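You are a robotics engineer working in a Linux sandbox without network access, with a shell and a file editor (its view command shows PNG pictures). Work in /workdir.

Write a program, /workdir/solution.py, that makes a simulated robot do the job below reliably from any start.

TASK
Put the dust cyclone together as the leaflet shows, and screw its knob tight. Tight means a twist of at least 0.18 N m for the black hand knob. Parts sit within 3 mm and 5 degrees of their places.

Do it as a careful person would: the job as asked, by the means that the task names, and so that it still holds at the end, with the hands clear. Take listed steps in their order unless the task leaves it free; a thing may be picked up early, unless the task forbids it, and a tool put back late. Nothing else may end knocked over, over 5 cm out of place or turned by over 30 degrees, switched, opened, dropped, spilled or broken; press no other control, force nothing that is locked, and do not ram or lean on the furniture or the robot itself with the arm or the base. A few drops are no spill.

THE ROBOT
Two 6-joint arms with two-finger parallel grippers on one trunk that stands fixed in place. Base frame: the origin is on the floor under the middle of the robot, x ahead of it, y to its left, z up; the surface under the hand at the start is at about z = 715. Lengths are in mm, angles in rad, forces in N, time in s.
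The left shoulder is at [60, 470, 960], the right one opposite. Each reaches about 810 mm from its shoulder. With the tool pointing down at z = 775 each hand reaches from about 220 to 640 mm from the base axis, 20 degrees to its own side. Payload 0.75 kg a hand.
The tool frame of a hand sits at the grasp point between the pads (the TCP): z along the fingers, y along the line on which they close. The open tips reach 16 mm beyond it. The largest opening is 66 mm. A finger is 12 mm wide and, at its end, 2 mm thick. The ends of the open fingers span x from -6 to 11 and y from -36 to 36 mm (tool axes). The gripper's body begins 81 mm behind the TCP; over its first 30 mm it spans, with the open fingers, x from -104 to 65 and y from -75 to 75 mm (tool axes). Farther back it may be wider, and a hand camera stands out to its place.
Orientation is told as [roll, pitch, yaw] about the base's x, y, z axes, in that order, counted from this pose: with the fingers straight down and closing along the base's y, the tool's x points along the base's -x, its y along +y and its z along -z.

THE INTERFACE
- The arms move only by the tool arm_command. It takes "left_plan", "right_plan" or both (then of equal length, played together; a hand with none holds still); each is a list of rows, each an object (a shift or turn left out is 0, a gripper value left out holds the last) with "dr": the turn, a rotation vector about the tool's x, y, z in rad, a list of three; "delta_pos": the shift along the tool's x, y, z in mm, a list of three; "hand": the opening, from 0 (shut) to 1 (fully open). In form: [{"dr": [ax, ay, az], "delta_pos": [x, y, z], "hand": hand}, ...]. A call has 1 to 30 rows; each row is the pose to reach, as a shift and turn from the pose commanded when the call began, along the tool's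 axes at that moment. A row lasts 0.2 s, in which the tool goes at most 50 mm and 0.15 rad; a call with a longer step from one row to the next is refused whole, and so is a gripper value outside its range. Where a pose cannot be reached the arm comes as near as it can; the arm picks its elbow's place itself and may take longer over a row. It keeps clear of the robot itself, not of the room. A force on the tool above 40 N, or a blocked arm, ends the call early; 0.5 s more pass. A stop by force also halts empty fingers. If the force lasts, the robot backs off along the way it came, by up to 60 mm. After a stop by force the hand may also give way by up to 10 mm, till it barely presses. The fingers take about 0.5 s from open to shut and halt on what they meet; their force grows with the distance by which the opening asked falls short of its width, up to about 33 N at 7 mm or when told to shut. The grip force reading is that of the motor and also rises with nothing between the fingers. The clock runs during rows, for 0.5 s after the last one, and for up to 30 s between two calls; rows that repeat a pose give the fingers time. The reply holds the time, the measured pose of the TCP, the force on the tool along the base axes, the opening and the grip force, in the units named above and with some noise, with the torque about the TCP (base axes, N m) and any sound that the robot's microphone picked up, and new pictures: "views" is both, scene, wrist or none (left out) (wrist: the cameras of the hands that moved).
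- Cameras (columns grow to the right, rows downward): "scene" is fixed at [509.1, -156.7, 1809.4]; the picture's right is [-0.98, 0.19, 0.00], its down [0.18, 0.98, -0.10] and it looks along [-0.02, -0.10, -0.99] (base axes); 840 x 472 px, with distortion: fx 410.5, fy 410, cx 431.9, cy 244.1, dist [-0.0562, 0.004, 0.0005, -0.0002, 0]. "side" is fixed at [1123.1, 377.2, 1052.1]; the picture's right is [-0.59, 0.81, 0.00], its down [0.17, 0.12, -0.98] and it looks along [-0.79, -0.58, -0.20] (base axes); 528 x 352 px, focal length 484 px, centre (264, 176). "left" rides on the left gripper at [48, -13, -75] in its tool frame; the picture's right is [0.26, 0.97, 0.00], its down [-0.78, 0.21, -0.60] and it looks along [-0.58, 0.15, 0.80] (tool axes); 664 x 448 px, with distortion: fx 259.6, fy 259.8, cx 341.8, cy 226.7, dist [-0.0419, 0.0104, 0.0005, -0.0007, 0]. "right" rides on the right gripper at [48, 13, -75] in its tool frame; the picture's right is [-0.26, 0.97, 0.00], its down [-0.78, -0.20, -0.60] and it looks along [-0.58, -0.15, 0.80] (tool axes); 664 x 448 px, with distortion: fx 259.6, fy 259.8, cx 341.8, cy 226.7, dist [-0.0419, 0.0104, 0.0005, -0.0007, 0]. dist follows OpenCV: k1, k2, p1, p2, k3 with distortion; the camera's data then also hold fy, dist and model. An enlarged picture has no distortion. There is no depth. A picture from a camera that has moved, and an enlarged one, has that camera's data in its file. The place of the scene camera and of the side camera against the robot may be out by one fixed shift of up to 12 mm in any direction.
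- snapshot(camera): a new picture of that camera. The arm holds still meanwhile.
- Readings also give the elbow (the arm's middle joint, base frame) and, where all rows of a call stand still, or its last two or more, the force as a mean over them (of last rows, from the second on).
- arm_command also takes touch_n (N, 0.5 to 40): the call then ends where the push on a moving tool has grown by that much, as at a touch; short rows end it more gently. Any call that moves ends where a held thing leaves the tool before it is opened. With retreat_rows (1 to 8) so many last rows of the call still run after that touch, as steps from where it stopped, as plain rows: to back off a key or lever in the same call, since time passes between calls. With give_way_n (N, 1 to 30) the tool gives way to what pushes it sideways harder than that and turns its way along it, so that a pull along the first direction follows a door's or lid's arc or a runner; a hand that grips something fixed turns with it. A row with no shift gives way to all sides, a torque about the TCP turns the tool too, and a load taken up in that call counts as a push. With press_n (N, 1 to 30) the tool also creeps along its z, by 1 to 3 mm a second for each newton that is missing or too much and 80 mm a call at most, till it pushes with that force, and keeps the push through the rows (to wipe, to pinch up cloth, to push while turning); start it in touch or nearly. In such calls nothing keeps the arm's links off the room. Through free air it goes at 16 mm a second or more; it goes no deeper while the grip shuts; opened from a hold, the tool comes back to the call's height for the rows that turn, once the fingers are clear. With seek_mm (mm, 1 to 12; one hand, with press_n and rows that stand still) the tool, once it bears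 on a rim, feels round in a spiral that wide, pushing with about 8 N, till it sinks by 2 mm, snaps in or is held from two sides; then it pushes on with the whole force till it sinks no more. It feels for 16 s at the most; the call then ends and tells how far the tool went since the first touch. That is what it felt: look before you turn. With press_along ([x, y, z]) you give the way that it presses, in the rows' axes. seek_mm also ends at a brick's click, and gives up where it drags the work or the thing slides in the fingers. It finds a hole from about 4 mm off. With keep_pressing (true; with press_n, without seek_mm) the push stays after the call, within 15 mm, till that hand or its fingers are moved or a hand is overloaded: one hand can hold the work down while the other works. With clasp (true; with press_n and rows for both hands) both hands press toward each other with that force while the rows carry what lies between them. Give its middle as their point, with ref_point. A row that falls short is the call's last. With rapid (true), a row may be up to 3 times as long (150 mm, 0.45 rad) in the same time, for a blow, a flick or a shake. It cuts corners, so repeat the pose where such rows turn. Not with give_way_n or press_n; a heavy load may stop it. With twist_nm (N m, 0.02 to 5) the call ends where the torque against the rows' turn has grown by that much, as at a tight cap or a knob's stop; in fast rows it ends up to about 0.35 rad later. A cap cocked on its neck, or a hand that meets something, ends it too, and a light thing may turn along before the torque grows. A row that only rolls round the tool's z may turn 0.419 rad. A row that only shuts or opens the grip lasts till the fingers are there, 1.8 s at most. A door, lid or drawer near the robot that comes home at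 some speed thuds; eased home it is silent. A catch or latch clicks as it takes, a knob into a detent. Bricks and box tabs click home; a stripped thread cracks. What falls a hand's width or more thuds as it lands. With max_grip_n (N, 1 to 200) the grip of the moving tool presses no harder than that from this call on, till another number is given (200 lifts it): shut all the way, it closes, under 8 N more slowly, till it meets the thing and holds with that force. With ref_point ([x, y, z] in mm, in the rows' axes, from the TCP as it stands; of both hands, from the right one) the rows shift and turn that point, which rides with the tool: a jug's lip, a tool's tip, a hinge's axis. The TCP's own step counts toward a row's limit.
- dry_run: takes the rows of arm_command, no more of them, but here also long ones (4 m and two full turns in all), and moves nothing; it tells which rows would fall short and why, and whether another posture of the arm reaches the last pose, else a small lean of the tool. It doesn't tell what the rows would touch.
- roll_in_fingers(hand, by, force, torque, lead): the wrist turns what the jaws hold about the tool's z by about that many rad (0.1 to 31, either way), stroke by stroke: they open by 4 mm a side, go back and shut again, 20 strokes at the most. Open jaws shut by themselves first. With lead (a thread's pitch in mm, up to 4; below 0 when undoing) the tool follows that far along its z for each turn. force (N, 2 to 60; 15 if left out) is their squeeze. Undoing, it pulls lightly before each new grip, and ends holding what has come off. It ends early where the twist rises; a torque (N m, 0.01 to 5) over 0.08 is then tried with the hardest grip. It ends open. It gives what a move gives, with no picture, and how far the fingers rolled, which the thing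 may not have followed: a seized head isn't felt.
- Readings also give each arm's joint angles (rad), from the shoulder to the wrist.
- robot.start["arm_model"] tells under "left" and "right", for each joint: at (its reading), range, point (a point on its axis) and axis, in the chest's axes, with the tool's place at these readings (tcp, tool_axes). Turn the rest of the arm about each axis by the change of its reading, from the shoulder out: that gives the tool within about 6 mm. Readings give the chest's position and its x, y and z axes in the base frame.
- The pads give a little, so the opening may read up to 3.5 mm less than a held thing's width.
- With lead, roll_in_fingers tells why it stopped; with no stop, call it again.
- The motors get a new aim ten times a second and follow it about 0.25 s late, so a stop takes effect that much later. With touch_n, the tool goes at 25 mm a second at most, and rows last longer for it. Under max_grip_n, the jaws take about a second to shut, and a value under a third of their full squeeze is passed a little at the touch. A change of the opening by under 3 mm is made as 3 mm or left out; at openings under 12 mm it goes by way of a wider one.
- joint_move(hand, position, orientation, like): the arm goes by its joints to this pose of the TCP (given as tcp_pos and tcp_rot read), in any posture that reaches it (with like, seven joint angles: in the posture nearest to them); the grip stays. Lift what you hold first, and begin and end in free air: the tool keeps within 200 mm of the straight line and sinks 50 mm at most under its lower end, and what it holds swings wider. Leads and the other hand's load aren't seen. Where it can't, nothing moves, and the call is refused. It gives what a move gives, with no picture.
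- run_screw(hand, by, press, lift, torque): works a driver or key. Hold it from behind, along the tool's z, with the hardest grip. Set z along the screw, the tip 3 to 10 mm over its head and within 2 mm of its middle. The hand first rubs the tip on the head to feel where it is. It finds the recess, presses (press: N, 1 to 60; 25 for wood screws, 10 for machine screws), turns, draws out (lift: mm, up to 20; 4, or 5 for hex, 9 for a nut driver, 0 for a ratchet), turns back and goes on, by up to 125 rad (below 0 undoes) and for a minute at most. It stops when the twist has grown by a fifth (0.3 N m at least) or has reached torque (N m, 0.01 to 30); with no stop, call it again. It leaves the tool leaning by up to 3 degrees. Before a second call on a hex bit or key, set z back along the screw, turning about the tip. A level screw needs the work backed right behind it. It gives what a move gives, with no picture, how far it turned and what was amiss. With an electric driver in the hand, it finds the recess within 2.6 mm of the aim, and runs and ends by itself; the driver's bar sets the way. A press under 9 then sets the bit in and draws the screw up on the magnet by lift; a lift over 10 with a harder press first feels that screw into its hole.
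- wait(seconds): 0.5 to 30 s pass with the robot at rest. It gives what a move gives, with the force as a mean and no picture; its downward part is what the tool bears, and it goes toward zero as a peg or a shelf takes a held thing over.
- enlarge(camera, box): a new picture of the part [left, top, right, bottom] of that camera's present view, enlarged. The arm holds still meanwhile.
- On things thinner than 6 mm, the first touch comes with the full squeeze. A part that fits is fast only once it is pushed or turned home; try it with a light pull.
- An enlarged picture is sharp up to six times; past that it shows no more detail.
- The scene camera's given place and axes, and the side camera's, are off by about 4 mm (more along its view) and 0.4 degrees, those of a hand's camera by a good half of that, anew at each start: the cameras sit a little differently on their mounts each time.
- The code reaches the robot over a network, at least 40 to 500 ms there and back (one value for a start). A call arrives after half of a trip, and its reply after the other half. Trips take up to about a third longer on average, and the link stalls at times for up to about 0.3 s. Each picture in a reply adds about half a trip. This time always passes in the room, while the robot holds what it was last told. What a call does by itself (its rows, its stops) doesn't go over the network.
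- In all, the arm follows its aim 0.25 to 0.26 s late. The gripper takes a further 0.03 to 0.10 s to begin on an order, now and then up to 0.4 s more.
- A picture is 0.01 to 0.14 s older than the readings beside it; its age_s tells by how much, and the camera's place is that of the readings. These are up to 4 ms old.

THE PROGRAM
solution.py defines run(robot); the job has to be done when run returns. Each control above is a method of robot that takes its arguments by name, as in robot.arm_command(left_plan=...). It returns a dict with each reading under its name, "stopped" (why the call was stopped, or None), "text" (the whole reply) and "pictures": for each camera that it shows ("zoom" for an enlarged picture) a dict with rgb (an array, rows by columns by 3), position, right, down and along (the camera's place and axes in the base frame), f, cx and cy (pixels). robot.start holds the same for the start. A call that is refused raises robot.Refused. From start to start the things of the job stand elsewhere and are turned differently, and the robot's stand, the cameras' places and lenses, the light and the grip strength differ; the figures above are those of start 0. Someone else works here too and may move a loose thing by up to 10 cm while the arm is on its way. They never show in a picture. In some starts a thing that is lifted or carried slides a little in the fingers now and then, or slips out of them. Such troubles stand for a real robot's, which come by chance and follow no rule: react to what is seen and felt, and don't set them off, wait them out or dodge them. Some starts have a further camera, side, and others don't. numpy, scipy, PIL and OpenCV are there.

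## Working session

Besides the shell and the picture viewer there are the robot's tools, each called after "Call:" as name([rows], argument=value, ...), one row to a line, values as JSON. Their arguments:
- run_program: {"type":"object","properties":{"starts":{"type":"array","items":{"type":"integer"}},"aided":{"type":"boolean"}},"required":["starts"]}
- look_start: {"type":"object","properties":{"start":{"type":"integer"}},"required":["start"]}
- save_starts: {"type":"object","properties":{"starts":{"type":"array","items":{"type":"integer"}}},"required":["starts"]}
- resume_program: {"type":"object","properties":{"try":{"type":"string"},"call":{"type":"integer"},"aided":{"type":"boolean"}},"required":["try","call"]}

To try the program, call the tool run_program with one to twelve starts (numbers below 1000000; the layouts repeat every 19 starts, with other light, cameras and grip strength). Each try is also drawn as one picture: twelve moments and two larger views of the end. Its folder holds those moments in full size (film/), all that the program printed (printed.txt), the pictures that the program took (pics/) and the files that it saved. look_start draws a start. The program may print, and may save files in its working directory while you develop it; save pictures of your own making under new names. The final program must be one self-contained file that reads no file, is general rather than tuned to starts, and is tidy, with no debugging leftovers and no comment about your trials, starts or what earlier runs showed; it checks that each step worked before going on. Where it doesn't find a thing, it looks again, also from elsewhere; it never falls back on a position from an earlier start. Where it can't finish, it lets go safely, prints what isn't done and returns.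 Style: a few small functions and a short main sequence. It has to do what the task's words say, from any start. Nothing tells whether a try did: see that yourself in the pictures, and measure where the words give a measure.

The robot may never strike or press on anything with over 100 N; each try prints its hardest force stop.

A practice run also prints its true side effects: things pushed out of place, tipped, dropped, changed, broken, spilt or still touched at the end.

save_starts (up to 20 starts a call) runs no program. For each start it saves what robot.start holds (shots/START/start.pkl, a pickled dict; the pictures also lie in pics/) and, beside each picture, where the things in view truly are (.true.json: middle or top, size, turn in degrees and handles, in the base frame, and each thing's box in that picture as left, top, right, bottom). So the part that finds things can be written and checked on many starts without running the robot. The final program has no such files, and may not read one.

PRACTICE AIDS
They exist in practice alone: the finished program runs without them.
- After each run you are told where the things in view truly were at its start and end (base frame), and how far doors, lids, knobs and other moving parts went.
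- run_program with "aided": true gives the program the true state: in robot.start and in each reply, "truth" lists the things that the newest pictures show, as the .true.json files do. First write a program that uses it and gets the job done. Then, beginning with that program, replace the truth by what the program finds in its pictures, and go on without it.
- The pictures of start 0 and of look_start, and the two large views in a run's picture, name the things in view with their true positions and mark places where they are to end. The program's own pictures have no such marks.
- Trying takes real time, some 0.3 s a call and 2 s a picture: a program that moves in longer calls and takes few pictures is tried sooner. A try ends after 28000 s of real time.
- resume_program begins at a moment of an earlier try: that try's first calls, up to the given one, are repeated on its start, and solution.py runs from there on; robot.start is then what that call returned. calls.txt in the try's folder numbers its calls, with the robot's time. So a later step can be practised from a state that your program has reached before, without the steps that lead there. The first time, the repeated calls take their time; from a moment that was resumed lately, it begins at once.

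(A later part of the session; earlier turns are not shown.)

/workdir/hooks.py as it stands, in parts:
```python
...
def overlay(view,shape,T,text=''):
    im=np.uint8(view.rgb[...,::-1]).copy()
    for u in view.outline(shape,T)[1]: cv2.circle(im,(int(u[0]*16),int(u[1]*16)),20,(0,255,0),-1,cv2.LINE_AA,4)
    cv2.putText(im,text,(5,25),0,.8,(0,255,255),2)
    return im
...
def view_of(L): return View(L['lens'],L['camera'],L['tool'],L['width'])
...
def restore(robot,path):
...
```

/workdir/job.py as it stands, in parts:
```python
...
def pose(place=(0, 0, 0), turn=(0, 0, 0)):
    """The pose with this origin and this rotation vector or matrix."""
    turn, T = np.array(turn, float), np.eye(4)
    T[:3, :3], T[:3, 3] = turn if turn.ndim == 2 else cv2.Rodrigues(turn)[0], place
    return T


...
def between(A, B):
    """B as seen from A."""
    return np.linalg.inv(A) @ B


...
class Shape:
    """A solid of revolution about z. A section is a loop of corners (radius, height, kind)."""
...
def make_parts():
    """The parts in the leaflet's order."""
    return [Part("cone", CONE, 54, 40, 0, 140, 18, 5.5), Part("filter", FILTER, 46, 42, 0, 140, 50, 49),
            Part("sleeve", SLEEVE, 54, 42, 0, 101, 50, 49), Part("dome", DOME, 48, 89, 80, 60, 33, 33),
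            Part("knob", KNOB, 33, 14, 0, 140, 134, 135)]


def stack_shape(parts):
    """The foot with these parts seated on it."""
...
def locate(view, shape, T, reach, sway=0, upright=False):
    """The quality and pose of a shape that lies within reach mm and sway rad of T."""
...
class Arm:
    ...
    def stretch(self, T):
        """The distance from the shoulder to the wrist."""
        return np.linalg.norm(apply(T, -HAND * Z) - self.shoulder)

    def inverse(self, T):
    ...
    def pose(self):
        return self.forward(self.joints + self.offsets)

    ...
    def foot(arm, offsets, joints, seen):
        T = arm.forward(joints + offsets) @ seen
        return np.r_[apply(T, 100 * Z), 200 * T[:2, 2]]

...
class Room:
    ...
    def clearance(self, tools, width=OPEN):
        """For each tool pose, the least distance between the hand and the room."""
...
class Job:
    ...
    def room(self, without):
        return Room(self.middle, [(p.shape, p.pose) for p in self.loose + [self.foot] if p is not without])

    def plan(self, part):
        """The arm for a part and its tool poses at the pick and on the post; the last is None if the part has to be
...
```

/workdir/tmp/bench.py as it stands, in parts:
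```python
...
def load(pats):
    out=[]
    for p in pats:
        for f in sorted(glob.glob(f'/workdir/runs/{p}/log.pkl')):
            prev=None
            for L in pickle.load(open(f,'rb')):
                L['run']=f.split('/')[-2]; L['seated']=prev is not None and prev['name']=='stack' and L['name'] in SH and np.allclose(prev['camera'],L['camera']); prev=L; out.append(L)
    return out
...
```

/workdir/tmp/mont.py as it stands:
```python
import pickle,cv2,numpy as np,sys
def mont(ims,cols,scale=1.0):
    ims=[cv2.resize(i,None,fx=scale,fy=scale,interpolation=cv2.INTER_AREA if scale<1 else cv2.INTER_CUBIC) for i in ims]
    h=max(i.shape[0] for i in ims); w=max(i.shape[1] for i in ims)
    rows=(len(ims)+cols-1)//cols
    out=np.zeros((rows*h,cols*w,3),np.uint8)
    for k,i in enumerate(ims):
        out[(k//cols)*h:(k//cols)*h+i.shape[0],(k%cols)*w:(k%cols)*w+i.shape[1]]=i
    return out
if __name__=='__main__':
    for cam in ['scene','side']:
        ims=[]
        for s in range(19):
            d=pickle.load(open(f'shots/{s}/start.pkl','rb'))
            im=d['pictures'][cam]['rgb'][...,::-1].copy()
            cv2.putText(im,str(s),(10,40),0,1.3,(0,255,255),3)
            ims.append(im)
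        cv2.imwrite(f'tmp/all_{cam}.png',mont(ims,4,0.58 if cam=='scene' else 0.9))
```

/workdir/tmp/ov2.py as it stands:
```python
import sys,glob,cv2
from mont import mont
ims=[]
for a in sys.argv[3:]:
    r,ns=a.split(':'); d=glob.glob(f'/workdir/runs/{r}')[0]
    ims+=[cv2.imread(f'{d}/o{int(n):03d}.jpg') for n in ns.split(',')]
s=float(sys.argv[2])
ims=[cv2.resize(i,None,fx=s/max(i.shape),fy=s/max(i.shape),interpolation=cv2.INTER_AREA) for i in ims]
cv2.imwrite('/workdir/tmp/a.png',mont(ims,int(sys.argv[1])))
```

```bash
cd /workdir && sed -n '/CHECKPOINT knob/,$p' runs/022_start22/out.txt | cut -c1-260
```

```text
CHECKPOINT knob call 241 t 381.5
knob right [179.7 180. ]
  move right to [373.1 -66.5 912. ] within 15 miss [-0.6 -0.4 -0.1] calls 1 t 383.4
  move right to [373.2 -65.1 895.4] within 4 miss [ 1.3 -0.5  2.4] calls 1 t 387.1
  [11] locate stack q=0.36 at [372.  -66.1 725. ] tilt [ 0. -0.] moved [ 0.2  0.9 -0.3] in tool [  3.1   1.9 173.1] 0.5s
  move right to [374.5 -65.  912. ] within 15 miss [-0.5 -0.6 -0.2] calls 1 t 388.9
  move right to [ 408.3 -179.6  807. ] within 4 miss [-1.   0.2  2.6] calls 1 t 393.2
  [12] recog knob q=0.81 at [ 404.6 -181.8  724.6] tilt [0.4 0.1] moved [-1.2 -1.   1.6] in tool [ 2.7 -1.5 83.5] 0.2s
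  move right to [ 407.  -180.4  774.6] within 2 miss [-0.  -1.4 -0.3] calls 1 t 396.3
  [13] recog knob q=0.76 at [ 404.4 -182.   724.7] tilt [ 0.4 -0. ] moved [-0.2 -0.2  0.1] in tool [ 1.8  0.8 49.4] 0.1s
  move right to [ 406.6 -180.8  748.7] within 1.5 miss [3.1 1.9 4.3] calls 8 t 403.8
  fingers (0, 25) 32.3 22.4 t 405.2
  [14] locate knob q=0.66 at [ 393.7 -188.7  739.6] tilt [2.5 2.6] moved [ 0.1 -0.  -1.5] in tool [ 6.4  0.2 29.8] 0.1s
  move right to [ 400.3 -184.4  939.9] within 15 miss [-3.5 -0.9 -3.8] calls 1 t 409.8
  move right to [375.7 -61.3 919.9] within 4 miss [-0.6 -0.  -3.2] calls 3 t 415.2
  [15] locate knob q=0.70 at [371.3 -65.7 886.9] tilt [0.2 0.3] moved [-0.   0.  -0.1] in tool [ 6.3  0.2 29.9] 0.1s
  move right to [375.7 -61.4 900. ] within 0.8 miss [ 0.6 -0.1 -0.9] calls 4 t 419.7
hover [  0.5  -0.3 144.1]
  [16] locate knob q=0.73 at [372.4 -65.5 859.8] tilt [-0. -0.] moved [-0.  -0.1 -0. ] in tool [ 6.5  0.1 29.9] 0.1s
peck 0 [0. 0. 0.] [  0.7  -0.1 134.9] [  0.6   0.4 134.7]
  [17] locate knob q=0.74 at [372.7 -65.3 859.7] tilt [0.1 0.1] moved [-0. -0. -0.] in tool [ 6.5  0.1 29.9] 0.1s
end [  0.9   0.4 134.6]
  [18] locate knob q=0.75 at [373.  -64.9 859.3] tilt [0.4 0.3] moved [ 1.   1.1 -0.7] in tool [ 4.  -0.7 51.7] 0.1s
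CHECKPOINT screw call 280 t 427.2
  move right to [372.  -66.1 910. ] within 4 miss [ 0.6  0.  -2.4] calls 1 t 429.3
  [19] locate stack q=0.35 at [372.8 -64.7 725. ] tilt [0. 0.] moved [ 0.8  1.4 -0.1] in tool [ -1.2  -0.4 182.8] 0.5s
  [20] locate knob q=0.76 at [373.  -64.9 859.5] tilt [0.4 0.2] moved [ 1.   1.2 -0.6] in tool [-1.4 -0.4 48.9] 0.1s
lean 180.0
  move right to [373.  -64.9 877. ] within 1 miss [ 0.   0.7 -0.4] calls 3 t 434.4
  [21] locate knob q=0.70 at [373.1 -64.8 859.7] tilt [0.4 0.1] moved [0.  0.1 0.2] in tool [ 1.5 -1.  17. ] 0.1s
  move right to [373.1 -64.8 877. ] within 0.8 miss [-0.2  0.5  0.6] calls 2 t 436.4
  [22] locate knob q=0.66 at [370.6 -66.9 859.8] tilt [0.4 0.5] moved [-2.5 -2.2  0.1] in tool [-2.2  2.8 19.3] 0.1s
  fingers (0, 20) 32.2 18.3 t 440.3
stroke 0 False [ -2.6  -1.8 134.8] j 2.59 [-0.17, 0.01, 0.09] [2.4, 3.3, 0.9] 32.2 None
  [23] locate knob q=0.68 at [371.8 -67.6 859. ] tilt [-0.2 -0.4] moved [ 1.3 -0.6 -0.8] in tool [-3.8 -1.6 19.8] 0.2s
  move right to [371.8 -67.6 877. ] within 0.8 miss [ 0.   0.3 -0.6] calls 2 t 449.9
  [24] locate knob q=0.65 at [370.3 -66.6 858.9] tilt [-0.1  0.2] moved [-1.5  1.  -0.2] in tool [ 1.3 -1.9 18.3] 0.2s
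  fingers (0, 20) 32.5 18.2 t 455.1
stroke 1 False [ -2.7  -1.5 133.9] j 2.59 [-0.1, 0.04, 0.11] [1.5, 1.3, 0.7] 32.3 None
  [25] locate knob q=0.70 at [368.9 -71.3 857.9] tilt [-0.2 -0.4] moved [-1.5 -4.7 -1. ] in tool [-2.5 -1.2 19.6] 0.2s
  move right to [368.9 -71.3 877. ] within 0.8 miss [-0.3  0.5  0.3] calls 1 t 463.7
  [26] locate knob q=0.65 at [367.2 -71.  857.8] tilt [0.  0.5] moved [-1.7  0.3 -0.1] in tool [ 1.  -0.7 19.7] 0.1s
  fingers (0, 20) 32.6 18.2 t 468.6
stroke 2 False [ -6.6  -5.2 132.8] j 2.58 [-0.03, -0.1, 0.09] [1.0, 1.5, 0.0] 32.6 None
  [27] locate knob q=0.67 at [368.4 -75.5 857.5] tilt [ 0.5 -0.1] moved [ 1.2 -4.5 -0.2] in tool [-0.9  0.4 20.4] 0.2s
  [28] locate knob q=0.69 at [367.1 -74.5 857.3] tilt [0.6 0.7] moved [-1.3  0.9 -0.2] in tool [-1.   0.3 21. ] 0.1s
  fingers (0, 20) 33.0 17.7 t 480.9
stroke 3 False [ -7.3  -8.7 132.4] j 2.59 [-0.1, -0.1, 0.11] [2.4, 2.9, 0.1] 33.0 None
  [29] locate knob q=0.67 at [368.6 -75.  855.8] tilt [-0.4 -0.2] moved [ 1.5 -0.4 -1.5] in tool [-0.3  0.6 22.1] 0.1s
  [30] locate knob q=0.67 at [367.1 -74.5 855.8] tilt [0.1 0.5] moved [-1.5  0.5  0. ] in tool [-1.   0.6 23.3] 0.2s
  fingers (0, 20) 33.3 17.8 t 493.8
stroke 4 False [ -7.3  -8.7 130.8] j 2.59 [0.19, -0.09, 0.04] [-1.4, -1.3, -0.4] 33.3 None
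  [31] locate knob q=0.64 at [368.3 -75.1 854.8] tilt [-0.4 -0.1] moved [ 1.2 -0.6 -1. ] in tool [ 0.6  0.9 24.1] 0.2s
  move right to [368.3 -75.1 877. ] within 0.8 miss [0.4 1.5 0.7] calls 8 t 507.8
  [32] locate knob q=0.66 at [366.9 -74.6 854.9] tilt [0.3 0.4] moved [-1.4  0.5  0.1] in tool [ 0.1 -1.3 23.3] 0.1s
  fingers (0, 20) 33.3 17.9 t 512.7
stroke 5 False [ -7.5  -8.8 129.9] j 2.59 [-0.08, 0.18, 0.08] [2.4, 3.8, -0.7] 33.3 None
  [33] locate knob q=0.65 at [368.6 -75.2 853.9] tilt [-0.4 -0.1] moved [ 1.7 -0.6 -1. ] in tool [ 1.3  1.7 24.2] 0.2s
  move right to [368.6 -75.2 877. ] within 0.8 miss [0.8 0.4 1. ] calls 8 t 526.9
  [34] locate knob q=0.69 at [367.2 -74.5 854. ] tilt [-0.1  0.2] moved [-1.5  0.7  0. ] in tool [-0.7 -2.  24.1] 0.1s
  fingers (0, 20) 33.3 18.0 t 532.0
stroke 6 False [ -7.3  -8.7 129. ] j 2.59 [0.17, -0.08, 0.1] [-2.9, -3.6, 1.1] 33.3 None
  [35] locate knob q=0.65 at [368.8 -75.5 852.7] tilt [-0.4 -0.1] moved [ 1.6 -1.  -1.3] in tool [ 1.3  0.7 24.2] 0.1s
  move right to [368.8 -75.5 877. ] within 0.8 miss [-0.4 -0.1  0.3] calls 3 t 542.2
  [36] locate knob q=0.66 at [367.3 -74.5 852.8] tilt [-0.1  0.5] moved [-1.4  1.   0.2] in tool [ 0.9 -1.3 24.2] 0.1s
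  fingers (0, 20) 33.1 18.1 t 547.4
stroke 7 True [ -7.1  -8.7 127.9] j -0.26 [0.0, 0.07, -0.35] [0.3, 1.6, 0.6] 32.5 stopped in row 13 (right hand): the torque grew by the amount asked; the commanded pose is now the measured one
  [37] locate knob q=0.71 at [368.8 -70.6 852.3] tilt [0.5 0.6] moved [ 1.4  3.9 -0.5] in tool [-3.3  0.7 25.5] 0.2s
knob at [ -5.   -5.1 127.4]
  move right to [367.3 -76.  982. ] within 15 miss [-1.2 -2.2 -2.6] calls 1 t 555.7
  move right to [ 389.9 -379.9 1070.1] within 30 miss [ 1.1 -3.   0.9] calls 1 t 560.9
```

View /workdir/runs/022_start22/film.png

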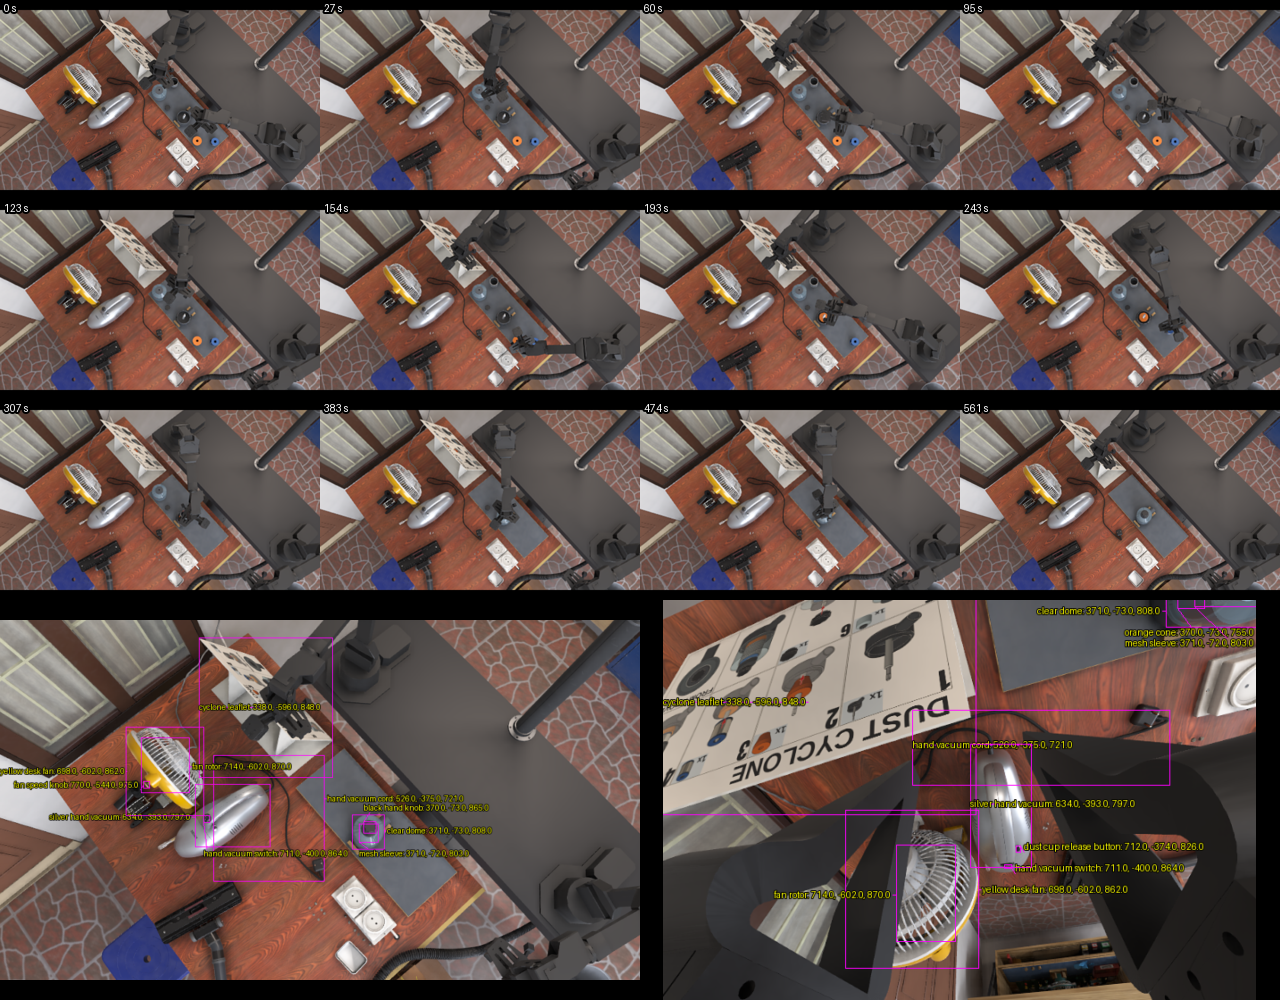

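```bash
cd /workdir && grep -n "" runs/022_start22/calls.txt | sed -n '275,283p;345,370p' | cut -c1-100; ls runs/022_start22
```

```text
275:275 422.2 s enlarge
276:276 422.6 s enlarge
277:277 424.4 s arm_command
278:278 425.9 s arm_command
279:279 427.2 s arm_command
280:280 427.3 s enlarge
281:281 428.5 s arm_command
282:282 429.3 s arm_command
283:283 429.4 s enlarge
345:345 526.1 s arm_command
346:346 526.9 s arm_command
347:347 530.1 s arm_command
348:348 530.2 s enlarge
349:349 532.0 s arm_command
350:350 537.8 s arm_command
351:351 539.5 s arm_command
352:352 539.6 s enlarge
353:353 540.6 s arm_command
354:354 541.4 s arm_command
355:355 542.2 s arm_command
356:356 545.5 s arm_command
357:357 545.6 s enlarge
358:358 547.4 s arm_command
359:359 551.3 s arm_command
360:360 552.5 s arm_command
361:361 552.6 s enlarge
362:362 554.3 s arm_command
363:363 555.7 s arm_command
364:364 560.1 s arm_command
365:365 560.9 s arm_command
calls.txt
cp_dome.pkl
cp_knob.pkl
cp_screw.pkl
film
film.png
log.pkl
o001.jpg
o002.jpg
o003.jpg
o004.jpg
o005.jpg
o006.jpg
o007.jpg
o008.jpg
o009.jpg
o010.jpg
o011.jpg
o012.jpg
o013.jpg
o014.jpg
o015.jpg
o016.jpg
o017.jpg
o018.jpg
o019.jpg
o020.jpg
o021.jpg
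o022.jpg
o023.jpg
o024.jpg
o025.jpg
o026.jpg
o027.jpg
o028.jpg
o029.jpg
o030.jpg
o031.jpg
o032.jpg
o033.jpg
o034.jpg
o035.jpg
o036.jpg
o037.jpg
out.txt
pics
printed.txt
solution.py
```

```bash
cd /workdir && cat > solution.py <<'E'
import numpy as np,sys
def run(robot):
    sys.stdout=open('out.txt','w',buffering=1)
    def cmd(rows,**k):
        r=robot.arm_command(right_plan=rows,**k)
        print(f"t {r['clock']:.1f} j6 {r['right_joint angles'][6]:.3f} tq {r['right_torque']} F {r['right_wrist_force']} w {r['right_width']} ff {r['right_finger_force']}",r['stopped'],[l for l in r['text'].splitlines() if 'sound' in l.lower() or 'heard' in l.lower()])
        return r
    cmd([{'hand':0}]*2,max_grip_n=200)
    cmd([{'dr':[0,0,.15*(k+1)]} for k in range(11)])
    for k in range(45):
        r=cmd([{'dr':[0,0,.04]}]*3)
    cmd([{'hand':.7}]*2)
    robot.snapshot(camera='right')
E
```

```text
(no output)
```

Call:
resume_program(try="022_start22", call=357)

```text
start 22: the program ran to its end; ended at 605 s after 49 calls; force stops 0; side effects: none; picture: runs/023_start22/film.png
truly, at the start (base frame, mm): orange cone middle [406.0, 91.0, 749.0], turned -7.0 degrees; pleated filter middle [329.0, 164.0, 753.0], turned 50.0 degrees; mesh sleeve middle [267.0, -281.0, 753.0], turned 131.0 degrees; clear dome middle [383.0, -288.0, 774.0], turned 28.0 degrees; black hand knob middle [405.0, -184.0, 737.0], turned -109.0 degrees; cyclone foot middle [354.0, -70.0, 797.0], turned -90.0 degrees; grey job board middle [335.0, -70.0, 729.0], turned -90.0 degrees; black hand vacuum plug middle [545.0, -100.0, 734.0], turned -25.0 degrees; grit crumb by the sockets middle [589.0, 123.0, 718.0], turned 22.0 degrees; grit crumb by the sockets middle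 [589.0, 140.0, 717.0], turned -29.0 degrees; hand vacuum cord middle [526.0, -375.0, 721.0]; hand vacuum switch middle [711.0, -400.0, 864.0], turned to -11.0 degrees (shut -11.0, open 11.0); silver hand vacuum middle [634.0, -393.0, 797.0], turned 85.0 degrees; steel parts dish middle [650.0, 175.0, 723.0], turned 94.0 degrees; dust cup release button middle [712.0, -374.0, 826.0], slid to -0.0 (shut 0.0, open 3.0); cyclone leaflet middle [338.0, -596.0, 848.0], turned -89.0 degrees
truly, at the end (base frame, mm): orange cone middle [369.0, -81.0, 757.0], turned 25.0 degrees; pleated filter middle [371.0, -79.0, 805.0], turned 16.0 degrees; mesh sleeve middle [371.0, -80.0, 805.0], turned -180.0 degrees; clear dome middle [372.0, -80.0, 810.0], turned -18.0 degrees; black hand knob middle [375.0, -78.0, 868.0], turned -153.0 degrees; cyclone foot middle [352.0, -76.0, 800.0], turned -100.0 degrees; grey job board middle [335.0, -70.0, 729.0], turned -90.0 degrees; black hand vacuum plug middle [545.0, -100.0, 734.0], turned -25.0 degrees; grit crumb middle [628.0, -16.0, 718.0], turned 107.0 degrees; grit crumb middle [626.0, 11.0, 718.0], turned -130.0 degrees; grit crumb middle [654.0, 6.0, 718.0], turned -119.0 degrees; hand vacuum cord middle [526.0, -375.0, 721.0]; steel parts dish middle [650.0, 175.0, 723.0], turned 94.0 degrees; silver hand vacuum middle [634.0, -393.0, 797.0], turned 85.0 degrees
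truly, parts that move: hand vacuum switch turns from -11 (shut) to 11 (open) degrees: -11 at the start, -11 to -11 on the way, -11 at the end; dust cup release button slides from 0 (shut) to 3 (open) mm: -0 at the start, -0 to -0 on the way, -0 at the end
```

```bash
cd /workdir && cat runs/023_start22/out.txt
```

```text
t 546.9 j6 -2.599 tq [-0.1, 0.03, -0.11] F [2.0, 2.5, -0.1] w 33.0 ff 30.2 None []
t 549.7 j6 -0.958 tq [0.3, -0.29, 0.06] F [-3.0, -3.7, 0.1] w 33.0 ff 30.4 None []
t 550.9 j6 -0.922 tq [-0.26, 0.1, 0.21] F [4.1, 3.7, -0.1] w 33.0 ff 31.1 None []
t 552.1 j6 -0.880 tq [0.27, -0.29, 0.06] F [-2.7, -4.7, 0.5] w 33.0 ff 31.0 None []
t 553.3 j6 -0.840 tq [-0.06, 0.28, 0.18] F [3.1, 3.0, -0.1] w 33.0 ff 30.8 None []
t 554.5 j6 -0.806 tq [-0.22, 0.12, 0.22] F [3.8, 3.5, -1.0] w 33.0 ff 30.9 None []
t 555.7 j6 -0.759 tq [0.0, 0.2, 0.18] F [3.6, 3.8, -0.1] w 33.0 ff 30.6 None []
t 557.0 j6 -0.724 tq [0.02, 0.28, 0.26] F [2.3, 3.3, 0.0] w 33.0 ff 31.0 None []
t 558.2 j6 -0.681 tq [-0.09, 0.34, 0.27] F [3.0, 4.0, -0.3] w 33.0 ff 31.3 None []
t 559.4 j6 -0.641 tq [-0.03, 0.36, 0.34] F [4.3, 2.3, 0.2] w 32.8 ff 30.9 None []
t 560.6 j6 -0.606 tq [-0.15, 0.07, 0.34] F [0.1, -0.2, -0.5] w 32.8 ff 30.9 None []
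t 561.8 j6 -0.567 tq [-0.16, 0.1, 0.38] F [3.7, 4.1, -0.7] w 32.8 ff 31.0 None []
t 563.0 j6 -0.534 tq [-0.12, 0.1, 0.37] F [2.8, 3.6, -0.3] w 32.6 ff 31.2 None []
t 564.2 j6 -0.485 tq [-0.1, 0.04, 0.35] F [0.8, -0.6, -0.5] w 32.5 ff 31.1 None []
t 565.4 j6 -0.443 tq [-0.06, -0.03, 0.25] F [3.3, 3.5, -0.4] w 32.3 ff 31.1 None []
t 566.6 j6 -0.408 tq [-0.17, 0.16, 0.34] F [4.1, 3.5, 0.3] w 32.3 ff 30.4 None []
t 567.8 j6 -0.372 tq [-0.17, 0.11, 0.42] F [4.3, 4.1, -0.1] w 32.2 ff 31.2 None []
t 569.0 j6 -0.326 tq [0.22, 0.03, 0.41] F [-0.2, -0.8, 0.7] w 32.2 ff 31.2 None []
t 570.2 j6 -0.293 tq [-0.12, 0.13, 0.5] F [3.6, 1.9, -0.6] w 32.2 ff 31.5 None []
t 571.4 j6 -0.251 tq [0.1, -0.17, 0.53] F [-2.7, -4.4, 0.5] w 32.2 ff 31.2 None []
t 572.6 j6 -0.215 tq [-0.17, 0.14, 0.55] F [2.1, 0.8, 0.8] w 32.2 ff 31.3 None []
t 573.8 j6 -0.176 tq [0.08, -0.12, 0.59] F [-1.9, -4.7, 0.2] w 32.2 ff 31.1 None []
t 575.0 j6 -0.138 tq [-0.11, 0.18, 0.61] F [4.9, 3.4, 0.7] w 32.2 ff 30.9 None []
t 576.2 j6 -0.099 tq [0.03, 0.04, 0.67] F [1.1, 0.7, -0.2] w 32.2 ff 30.7 None []
t 577.5 j6 -0.063 tq [0.11, -0.01, 0.69] F [-1.0, -2.6, 0.1] w 32.2 ff 31.0 None []
t 578.6 j6 -0.019 tq [-0.13, 0.15, 0.66] F [5.2, 3.3, 1.0] w 32.3 ff 30.4 None []
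t 579.9 j6 0.019 tq [0.09, -0.01, 0.77] F [2.9, -0.9, -0.4] w 32.2 ff 31.3 None []
t 581.0 j6 0.058 tq [0.08, 0.03, 0.74] F [1.8, -0.3, 0.7] w 32.3 ff 30.9 None []
t 582.3 j6 0.096 tq [0.05, 0.02, 0.83] F [0.4, 0.8, -0.1] w 32.3 ff 31.2 None []
t 583.5 j6 0.143 tq [-0.05, 0.14, 0.7] F [5.6, 4.9, 1.2] w 32.5 ff 30.8 None []
t 584.7 j6 0.182 tq [-0.03, 0.12, 0.61] F [5.8, 4.3, 1.8] w 32.6 ff 31.3 None []
t 585.9 j6 0.223 tq [-0.01, 0.1, 0.6] F [5.1, 4.2, 0.3] w 32.8 ff 30.7 None []
t 587.1 j6 0.267 tq [-0.05, 0.03, 0.58] F [5.1, 4.3, 0.4] w 33.0 ff 31.0 None []
t 588.3 j6 0.307 tq [0.08, -0.06, 0.58] F [2.3, -1.0, -1.4] w 33.0 ff 31.1 None []
t 589.5 j6 0.349 tq [0.06, -0.08, 0.51] F [1.4, -0.3, -1.3] w 33.0 ff 30.8 None []
t 590.7 j6 0.387 tq [-0.02, -0.03, 0.49] F [1.9, -0.3, -1.6] w 33.0 ff 31.1 None []
t 591.9 j6 0.435 tq [-0.19, 0.07, 0.37] F [3.3, 4.2, -0.3] w 33.0 ff 30.2 None []
t 593.1 j6 0.478 tq [0.07, -0.1, 0.26] F [-2.4, -3.6, -1.4] w 32.5 ff 31.2 None []
t 594.3 j6 0.510 tq [-0.17, 0.01, 0.28] F [2.7, 2.3, 0.2] w 32.3 ff 30.7 None []
t 595.5 j6 0.552 tq [-0.07, -0.07, 0.41] F [0.4, -1.8, -1.6] w 32.2 ff 30.7 None []
t 596.7 j6 0.586 tq [-0.15, 0.07, 0.4] F [5.6, 2.9, 0.1] w 32.2 ff 31.0 None []
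t 597.9 j6 0.625 tq [0.03, -0.02, 0.46] F [0.4, -1.9, -1.1] w 32.2 ff 31.2 None []
t 599.1 j6 0.665 tq [-0.2, 0.09, 0.51] F [1.2, -1.2, 0.1] w 32.2 ff 30.9 None []
t 600.4 j6 0.705 tq [-0.15, 0.06, 0.57] F [1.9, -1.6, 0.1] w 32.2 ff 31.0 None []
t 601.6 j6 0.745 tq [0.03, -0.07, 0.51] F [-1.0, -4.5, -2.7] w 32.2 ff 31.0 None []
t 602.8 j6 0.782 tq [-0.24, 0.06, 0.49] F [0.9, -0.8, 0.0] w 32.2 ff 31.0 None []
t 604.0 j6 0.836 tq [-0.06, 0.15, 0.27] F [0.3, -1.1, -0.2] w 31.7 ff 31.1 None []
t 605.0 j6 0.843 tq [-0.01, 0.11, 0.07] F [-0.5, -1.3, 0.0] w 45.8 ff 0.0 None []
```

```bash
cd /workdir && cat > tmp/c1.py <<'E'
import sys,pickle; sys.path.insert(0,'/workdir')
from job import *
import hooks
np.set_printoptions(suppress=True,precision=1)
L=pickle.load(open('runs/022_start22/log.pkl','rb'))
for l in L:
    if l['n'] in(12,13,14): print(l['n'],l['tool'])
class R: start=None; Refused=None
J,_=hooks.restore(R(),'022_start22/cp_knob.pkl')
p=J.loose[0]; arm,there,here=J.plan(p); room=J.room(p)
print(there, room.clearance(there[None],49), arm.inverse(there)*57.3, arm.stretch(there))
print('foot in tool',between(there,J.foot.pose@pose(127*Z))[:3,3])
E
python3 tmp/c1.py; ls runs/022_start22/film runs/022_start22/pics | head -40; cd tmp; python3 ov2.py 3 520 022_start22:12,13,14
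```

```text
12 [[  -0.8   -0.5   -0.   406.7]
 [  -0.5    0.8    0.  -179.6]
 [   0.     0.    -1.   808.2]
 [   0.     0.     0.     1. ]]
13 [[  -0.8   -0.5   -0.   406.7]
 [  -0.5    0.8   -0.  -181.6]
 [   0.     0.    -1.   774.1]
 [   0.     0.     0.     1. ]]
14 [[  -0.8   -0.5   -0.   400.3]
 [  -0.5    0.9   -0.  -184.4]
 [   0.1   -0.    -1.   769. ]
 [   0.     0.     0.     1. ]]
[[  -0.8   -0.5   -0.   408. ]
 [  -0.5    0.8    0.  -179.6]
 [   0.     0.    -1.   747. ]
 [   0.     0.     0.     1. ]] [4.9] [39.7 39.5 94.1  0.3 46.6  7.7] 454.1455808294596
foot in tool [ -28.3  115.  -105.2]
runs/022_start22/film:
00_0s.png
01_27s.png
02_60s.png
03_95s.png
04_123s.png
05_154s.png
06_193s.png
07_243s.png
08_307s.png
09_383s.png
10_474s.png
11_561s.png

runs/022_start22/pics:
242_zoom.json
242_zoom.png
246_zoom.json
246_zoom.png
252_zoom.json
252_zoom.png
257_zoom.json
257_zoom.png
261_zoom.json
261_zoom.png
267_zoom.json
267_zoom.png
271_zoom.json
271_zoom.png
273_zoom.json
273_zoom.png
277_zoom.json
277_zoom.png
282_zoom.json
282_zoom.png
287_zoom.json
287_zoom.png
289_zoom.json
289_zoom.png
301_zoom.json
```

View /workdir/tmp/a.png

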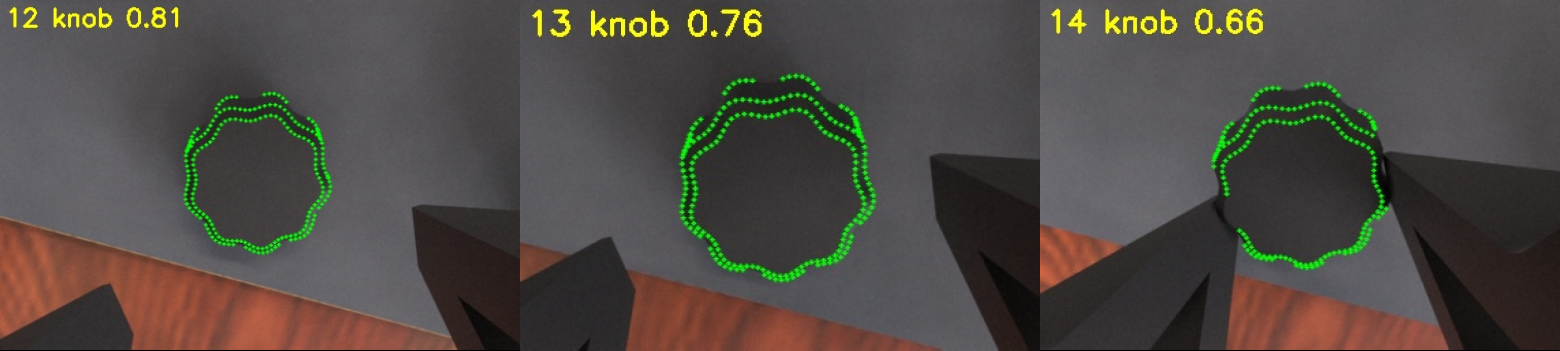

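```bash
cd /workdir && sed -n '241,272p' runs/022_start22/calls.txt | tr '\n' ';'; ls runs/022_start22/pics | grep json | tr '\n' ' '
```

```text
241 381.6 s enlarge;242 383.4 s arm_command;243 386.1 s arm_command;244 387.1 s arm_command;245 387.2 s enlarge;246 388.9 s arm_command;247 391.6 s arm_command;248 393.2 s arm_command;249 394.4 s arm_command;250 394.5 s enlarge;251 396.3 s arm_command;252 396.4 s enlarge;253 398.2 s arm_command;254 399.0 s arm_command;255 399.8 s arm_command;256 400.6 s arm_command;257 401.4 s arm_command;258 402.2 s arm_command;259 403.0 s arm_command;260 403.8 s arm_command;261 405.2 s arm_command;262 407.0 s arm_command;263 407.1 s enlarge;264 409.8 s arm_command;265 412.6 s arm_command;266 413.6 s arm_command;267 414.4 s arm_command;268 415.2 s arm_command;269 415.3 s enlarge;270 416.9 s arm_command;271 417.9 s arm_command;272 418.9 s arm_command;242_zoom.json 246_zoom.json 252_zoom.json 257_zoom.json 261_zoom.json 267_zoom.json 271_zoom.json 273_zoom.json 277_zoom.json 282_zoom.json 287_zoom.json 289_zoom.json 301_zoom.json 307_zoom.json 313_zoom.json 314_zoom.json 319_zoom.json 322_zoom.json 324_zoom.json 328_zoom.json 332_zoom.json 336_zoom.json 341_zoom.json 345_zoom.json 348_zoom.json 353_zoom.json 355_zoom.json 359_zoom.json 361_zoom.json 366_zoom.json 376_zoom.json 380_zoom.json 391_zoom.json 395_zoom.json 400_zoom.json 404_zoom.json 
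```

```bash
cd /workdir && cat > solution.py <<'E'
import numpy as np,sys,cv2,pickle
def run(robot):
    sys.stdout=open('out.txt','w',buffering=1)
    print({k:v for k,v in robot.start.items() if k.startswith('right')})
    r=robot.snapshot(camera='scene'); p=r['pictures']['scene']
    c=np.array([390,-130,820])-p['position']; u=np.array([c@p['right'],c@p['down']])/(c@p['along'])*p['f']+[p['cx'],p['cy']]
    r=robot.enlarge(camera='scene',box=[int(u[0]-70),int(u[1]-60),int(u[0]+70),int(u[1]+60)])
    cv2.imwrite('a.png',r['pictures']['zoom']['rgb'][...,::-1])
    try:
        r=robot.snapshot(camera='side'); cv2.imwrite('b.png',r['pictures']['side']['rgb'][...,::-1])
    except Exception as e: print(e)
    r=robot.wait(seconds=1); print(r['text'])
E
```

```text
(no output)
```

Call:
resume_program(try="022_start22", call=262)

```text
start 22: the program ran to its end; ended at 409 s after 4 calls; force stops 0; side effects: cy knob is still touched; picture: runs/024_start22/film.png
truly, at the start (base frame, mm): orange cone middle [406.0, 91.0, 749.0], turned -7.0 degrees; pleated filter middle [329.0, 164.0, 753.0], turned 50.0 degrees; mesh sleeve middle [267.0, -281.0, 753.0], turned 131.0 degrees; clear dome middle [383.0, -288.0, 774.0], turned 28.0 degrees; black hand knob middle [405.0, -184.0, 737.0], turned -109.0 degrees; cyclone foot middle [354.0, -70.0, 797.0], turned -90.0 degrees; grey job board middle [335.0, -70.0, 729.0], turned -90.0 degrees; black hand vacuum plug middle [545.0, -100.0, 734.0], turned -25.0 degrees; grit crumb by the sockets middle [589.0, 123.0, 718.0], turned 22.0 degrees; grit crumb by the sockets middle [589.0, 140.0, 717.0], turned -29.0 degrees; hand vacuum cord middle [526.0, -375.0, 721.0]; hand vacuum switch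 middle [711.0, -400.0, 864.0], turned to -11.0 degrees (shut -11.0, open 11.0); silver hand vacuum middle [634.0, -393.0, 797.0], turned 85.0 degrees; steel parts dish middle [650.0, 175.0, 723.0], turned 94.0 degrees; dust cup release button middle [712.0, -374.0, 826.0], slid to -0.0 (shut 0.0, open 3.0); cyclone leaflet middle [338.0, -596.0, 848.0], turned -89.0 degrees
truly, at the end (base frame, mm): orange cone middle [374.0, -67.0, 755.0], turned 38.0 degrees; pleated filter middle [374.0, -68.0, 803.0], turned 28.0 degrees; mesh sleeve middle [373.0, -67.0, 803.0], turned -167.0 degrees; clear dome middle [374.0, -67.0, 808.0], turned -6.0 degrees; black hand knob middle [395.0, -190.0, 753.0], turned -108.0 degrees; cyclone foot middle [355.0, -68.0, 797.0], turned -88.0 degrees; grey job board middle [335.0, -70.0, 729.0], turned -90.0 degrees; black hand vacuum plug middle [545.0, -100.0, 734.0], turned -25.0 degrees; hand vacuum cord middle [526.0, -375.0, 721.0]; grit crumb middle [628.0, -16.0, 718.0], turned 107.0 degrees; grit crumb middle [626.0, 11.0, 718.0], turned -130.0 degrees; grit crumb middle [651.0, -18.0, 717.0], turned 18.0 degrees; grit crumb middle [627.0, 25.0, 718.0], turned 71.0 degrees; grit crumb middle [654.0, 6.0, 718.0], turned -119.0 degrees; silver hand vacuum middle [634.0, -393.0, 797.0], turned 85.0 degrees; grit crumb middle [652.0, 27.0, 717.0], turned 108.0 degrees
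truly, parts that move: hand vacuum switch turns from -11 (shut) to 11 (open) degrees: -11 at the start, -11 to -11 on the way, -11 at the end; dust cup release button slides from 0 (shut) to 3 (open) mm: -0 at the start, -0 to -0 on the way, -0 at the end
```

```bash
cd /workdir && cat runs/024_start22/out.txt; ls runs/024_start22
```

```text
{'right_tcp_pos': [401.4, -188.6, 771.2], 'right_tcp_rot': [0.0, 0.056, 0.576], 'right_wrist_force': [2.6, 0.7, -5.1], 'right_torque': [0.03, -0.05, -0.03], 'right_width': 32.3, 'right_finger_force': 22.4, 'right_joint angles': [0.686, 0.635, 0.0, 1.644, 0.009, 0.918, 0.105], 'right_elbow': [235.0, -326.9, 1165.9], "right joints allow a turn about the tool's z of": [2.967, -3.142]}
clock: 409.2
left_tcp_pos: [395.2, 377.6, 1079.0]
left_tcp_rot: [0.002, -0.056, -0.031]
left_wrist_force: [-0.2, 0.6, 0.2]
left_mean force: [-0.06, -0.05, 0.01]
left_torque: [0.02, -0.01, -0.05]
left_width: 63.5
left_finger_force: 0.1
left_joint angles: [0.278, -0.073, 0.0, 1.595, -0.016, 1.567, 0.244]
left_elbow: [96.1, 460.1, 1263.9]
right_tcp_pos: [401.6, -188.3, 771.7]
right_tcp_rot: [0.0, 0.056, 0.576]
right_wrist_force: [1.6, 2.3, -4.4]
right_mean force: [1.93, 1.23, -4.24]
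right_torque: [0.06, -0.05, -0.07]
right_width: 32.3
right_finger_force: 22.2
right_joint angles: [0.688, 0.635, 0.0, 1.644, 0.009, 0.918, 0.105]
right_elbow: [235.0, -326.9, 1165.9]
chest position: [-0.1, 0.1, 960.1]
chest axes: [[1.0, 0.0, 0.0], [0.0, 1.0, 0.0], [0.0, 0.0, 1.0]]
a.png
b.png
calls.txt
film
film.png
out.txt
pics
printed.txt
solution.py
```

View /workdir/runs/024_start22/a.png

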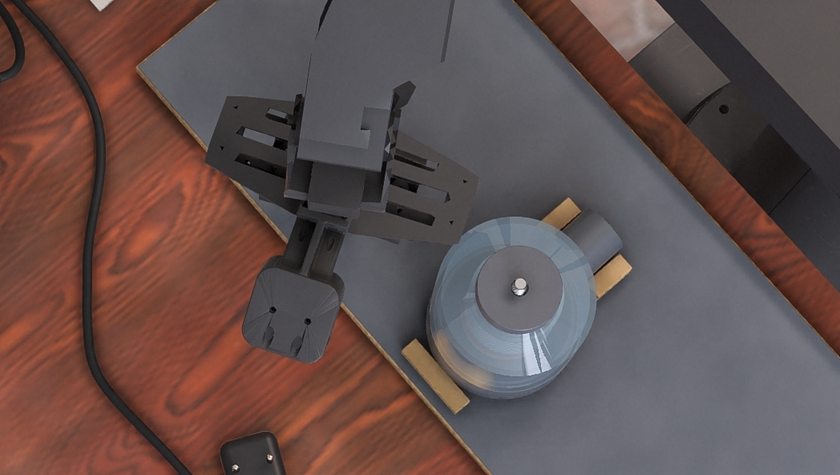

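```bash
cd /workdir && cat > tmp/c2.py <<'E'
import sys,pickle,glob; sys.path.insert(0,'/workdir')
from job import *
import hooks
from mont import mont
np.set_printoptions(suppress=True,precision=1)
ps=make_parts()
def raised(loops, by): return [np.array(loop) + np.array([0, by, 0])[:len(loop[0])] for loop in loops]
full=stack_shape(ps[:4]); n=len(full.sections)
b=stack_shape(ps[3:4])
OUT=[[(0,0),(46,0),(46,33),(46,101),(24,113),(24,127),(3.9,127),(3.9,137.4,1),(3,140),(0,140)]]
c=Shape(OUT)
ims=[]
for f in sorted(glob.glob('runs/02[0-2]*/log.pkl')):
    for l in pickle.load(open(f,'rb')):
        if l['name']=='stack' and l.get('sections')==n:
            v=hooks.view_of(l); out=[]
            for s in (full,b,c):
                q,T=locate(v,s,l['T0'],8,upright=True); out.append(f'{q:.2f} {T[:3,3]}')
            print(f[5:17],l['n'],out); ims.append(cv2.resize(hooks.overlay(v,c,T,f'{q:.2f}'),(400,400)))
cv2.imwrite('tmp/a.png',mont(ims[:8],4))
E
cd /workdir && PYTHONPATH=tmp python3 tmp/c2.py
```

```text
Traceback (most recent call last):
  File "/workdir/tmp/c2.py", line 2, in <module>
    from job import *
  File "/workdir/job.py", line 9, in <module>
    import cv2
ModuleNotFoundError: No module named 'cv2'
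```

View /workdir/tmp/a.png

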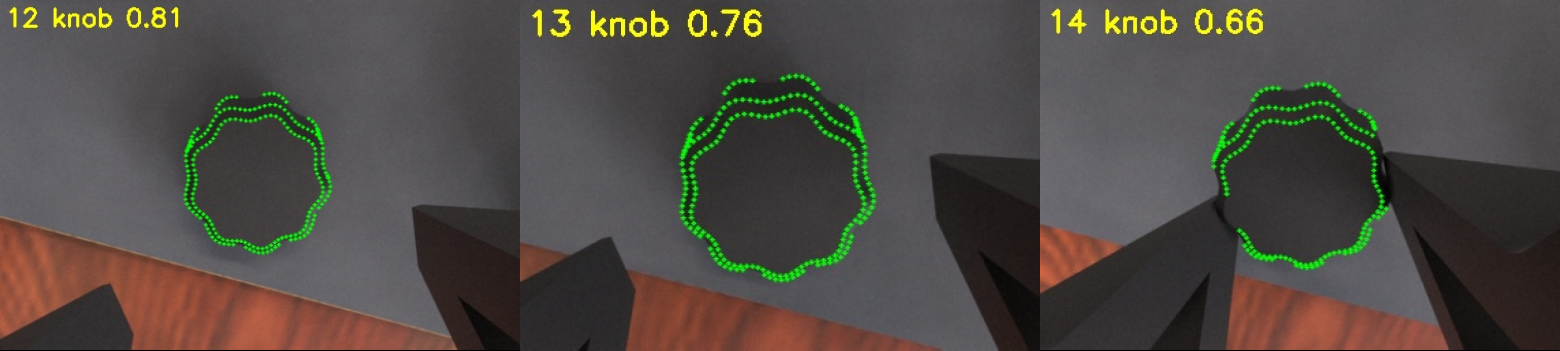

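```bash
cd /workdir && python3 tmp/c2.py
```

```text
020_start10/ 51 ['0.37 [ 428.8 -115.2  724.9]', '0.43 [ 428.8 -115.3  724.9]', '0.68 [ 428.9 -115.3  724.8]']
020_start10/ 53 ['0.36 [ 429.8 -113.6  724.9]', '0.45 [ 429.8 -113.6  724.9]', '0.61 [ 429.8 -113.6  724.9]']
022_start22/ 11 ['0.36 [372.  -66.1 725. ]', '0.41 [372.  -66.1 725.1]', '0.71 [372.  -66.1 725.1]']
022_start22/ 19 ['0.35 [372.8 -64.7 725. ]', '0.38 [372.8 -64.7 725. ]', '0.61 [372.8 -64.7 725. ]']
```

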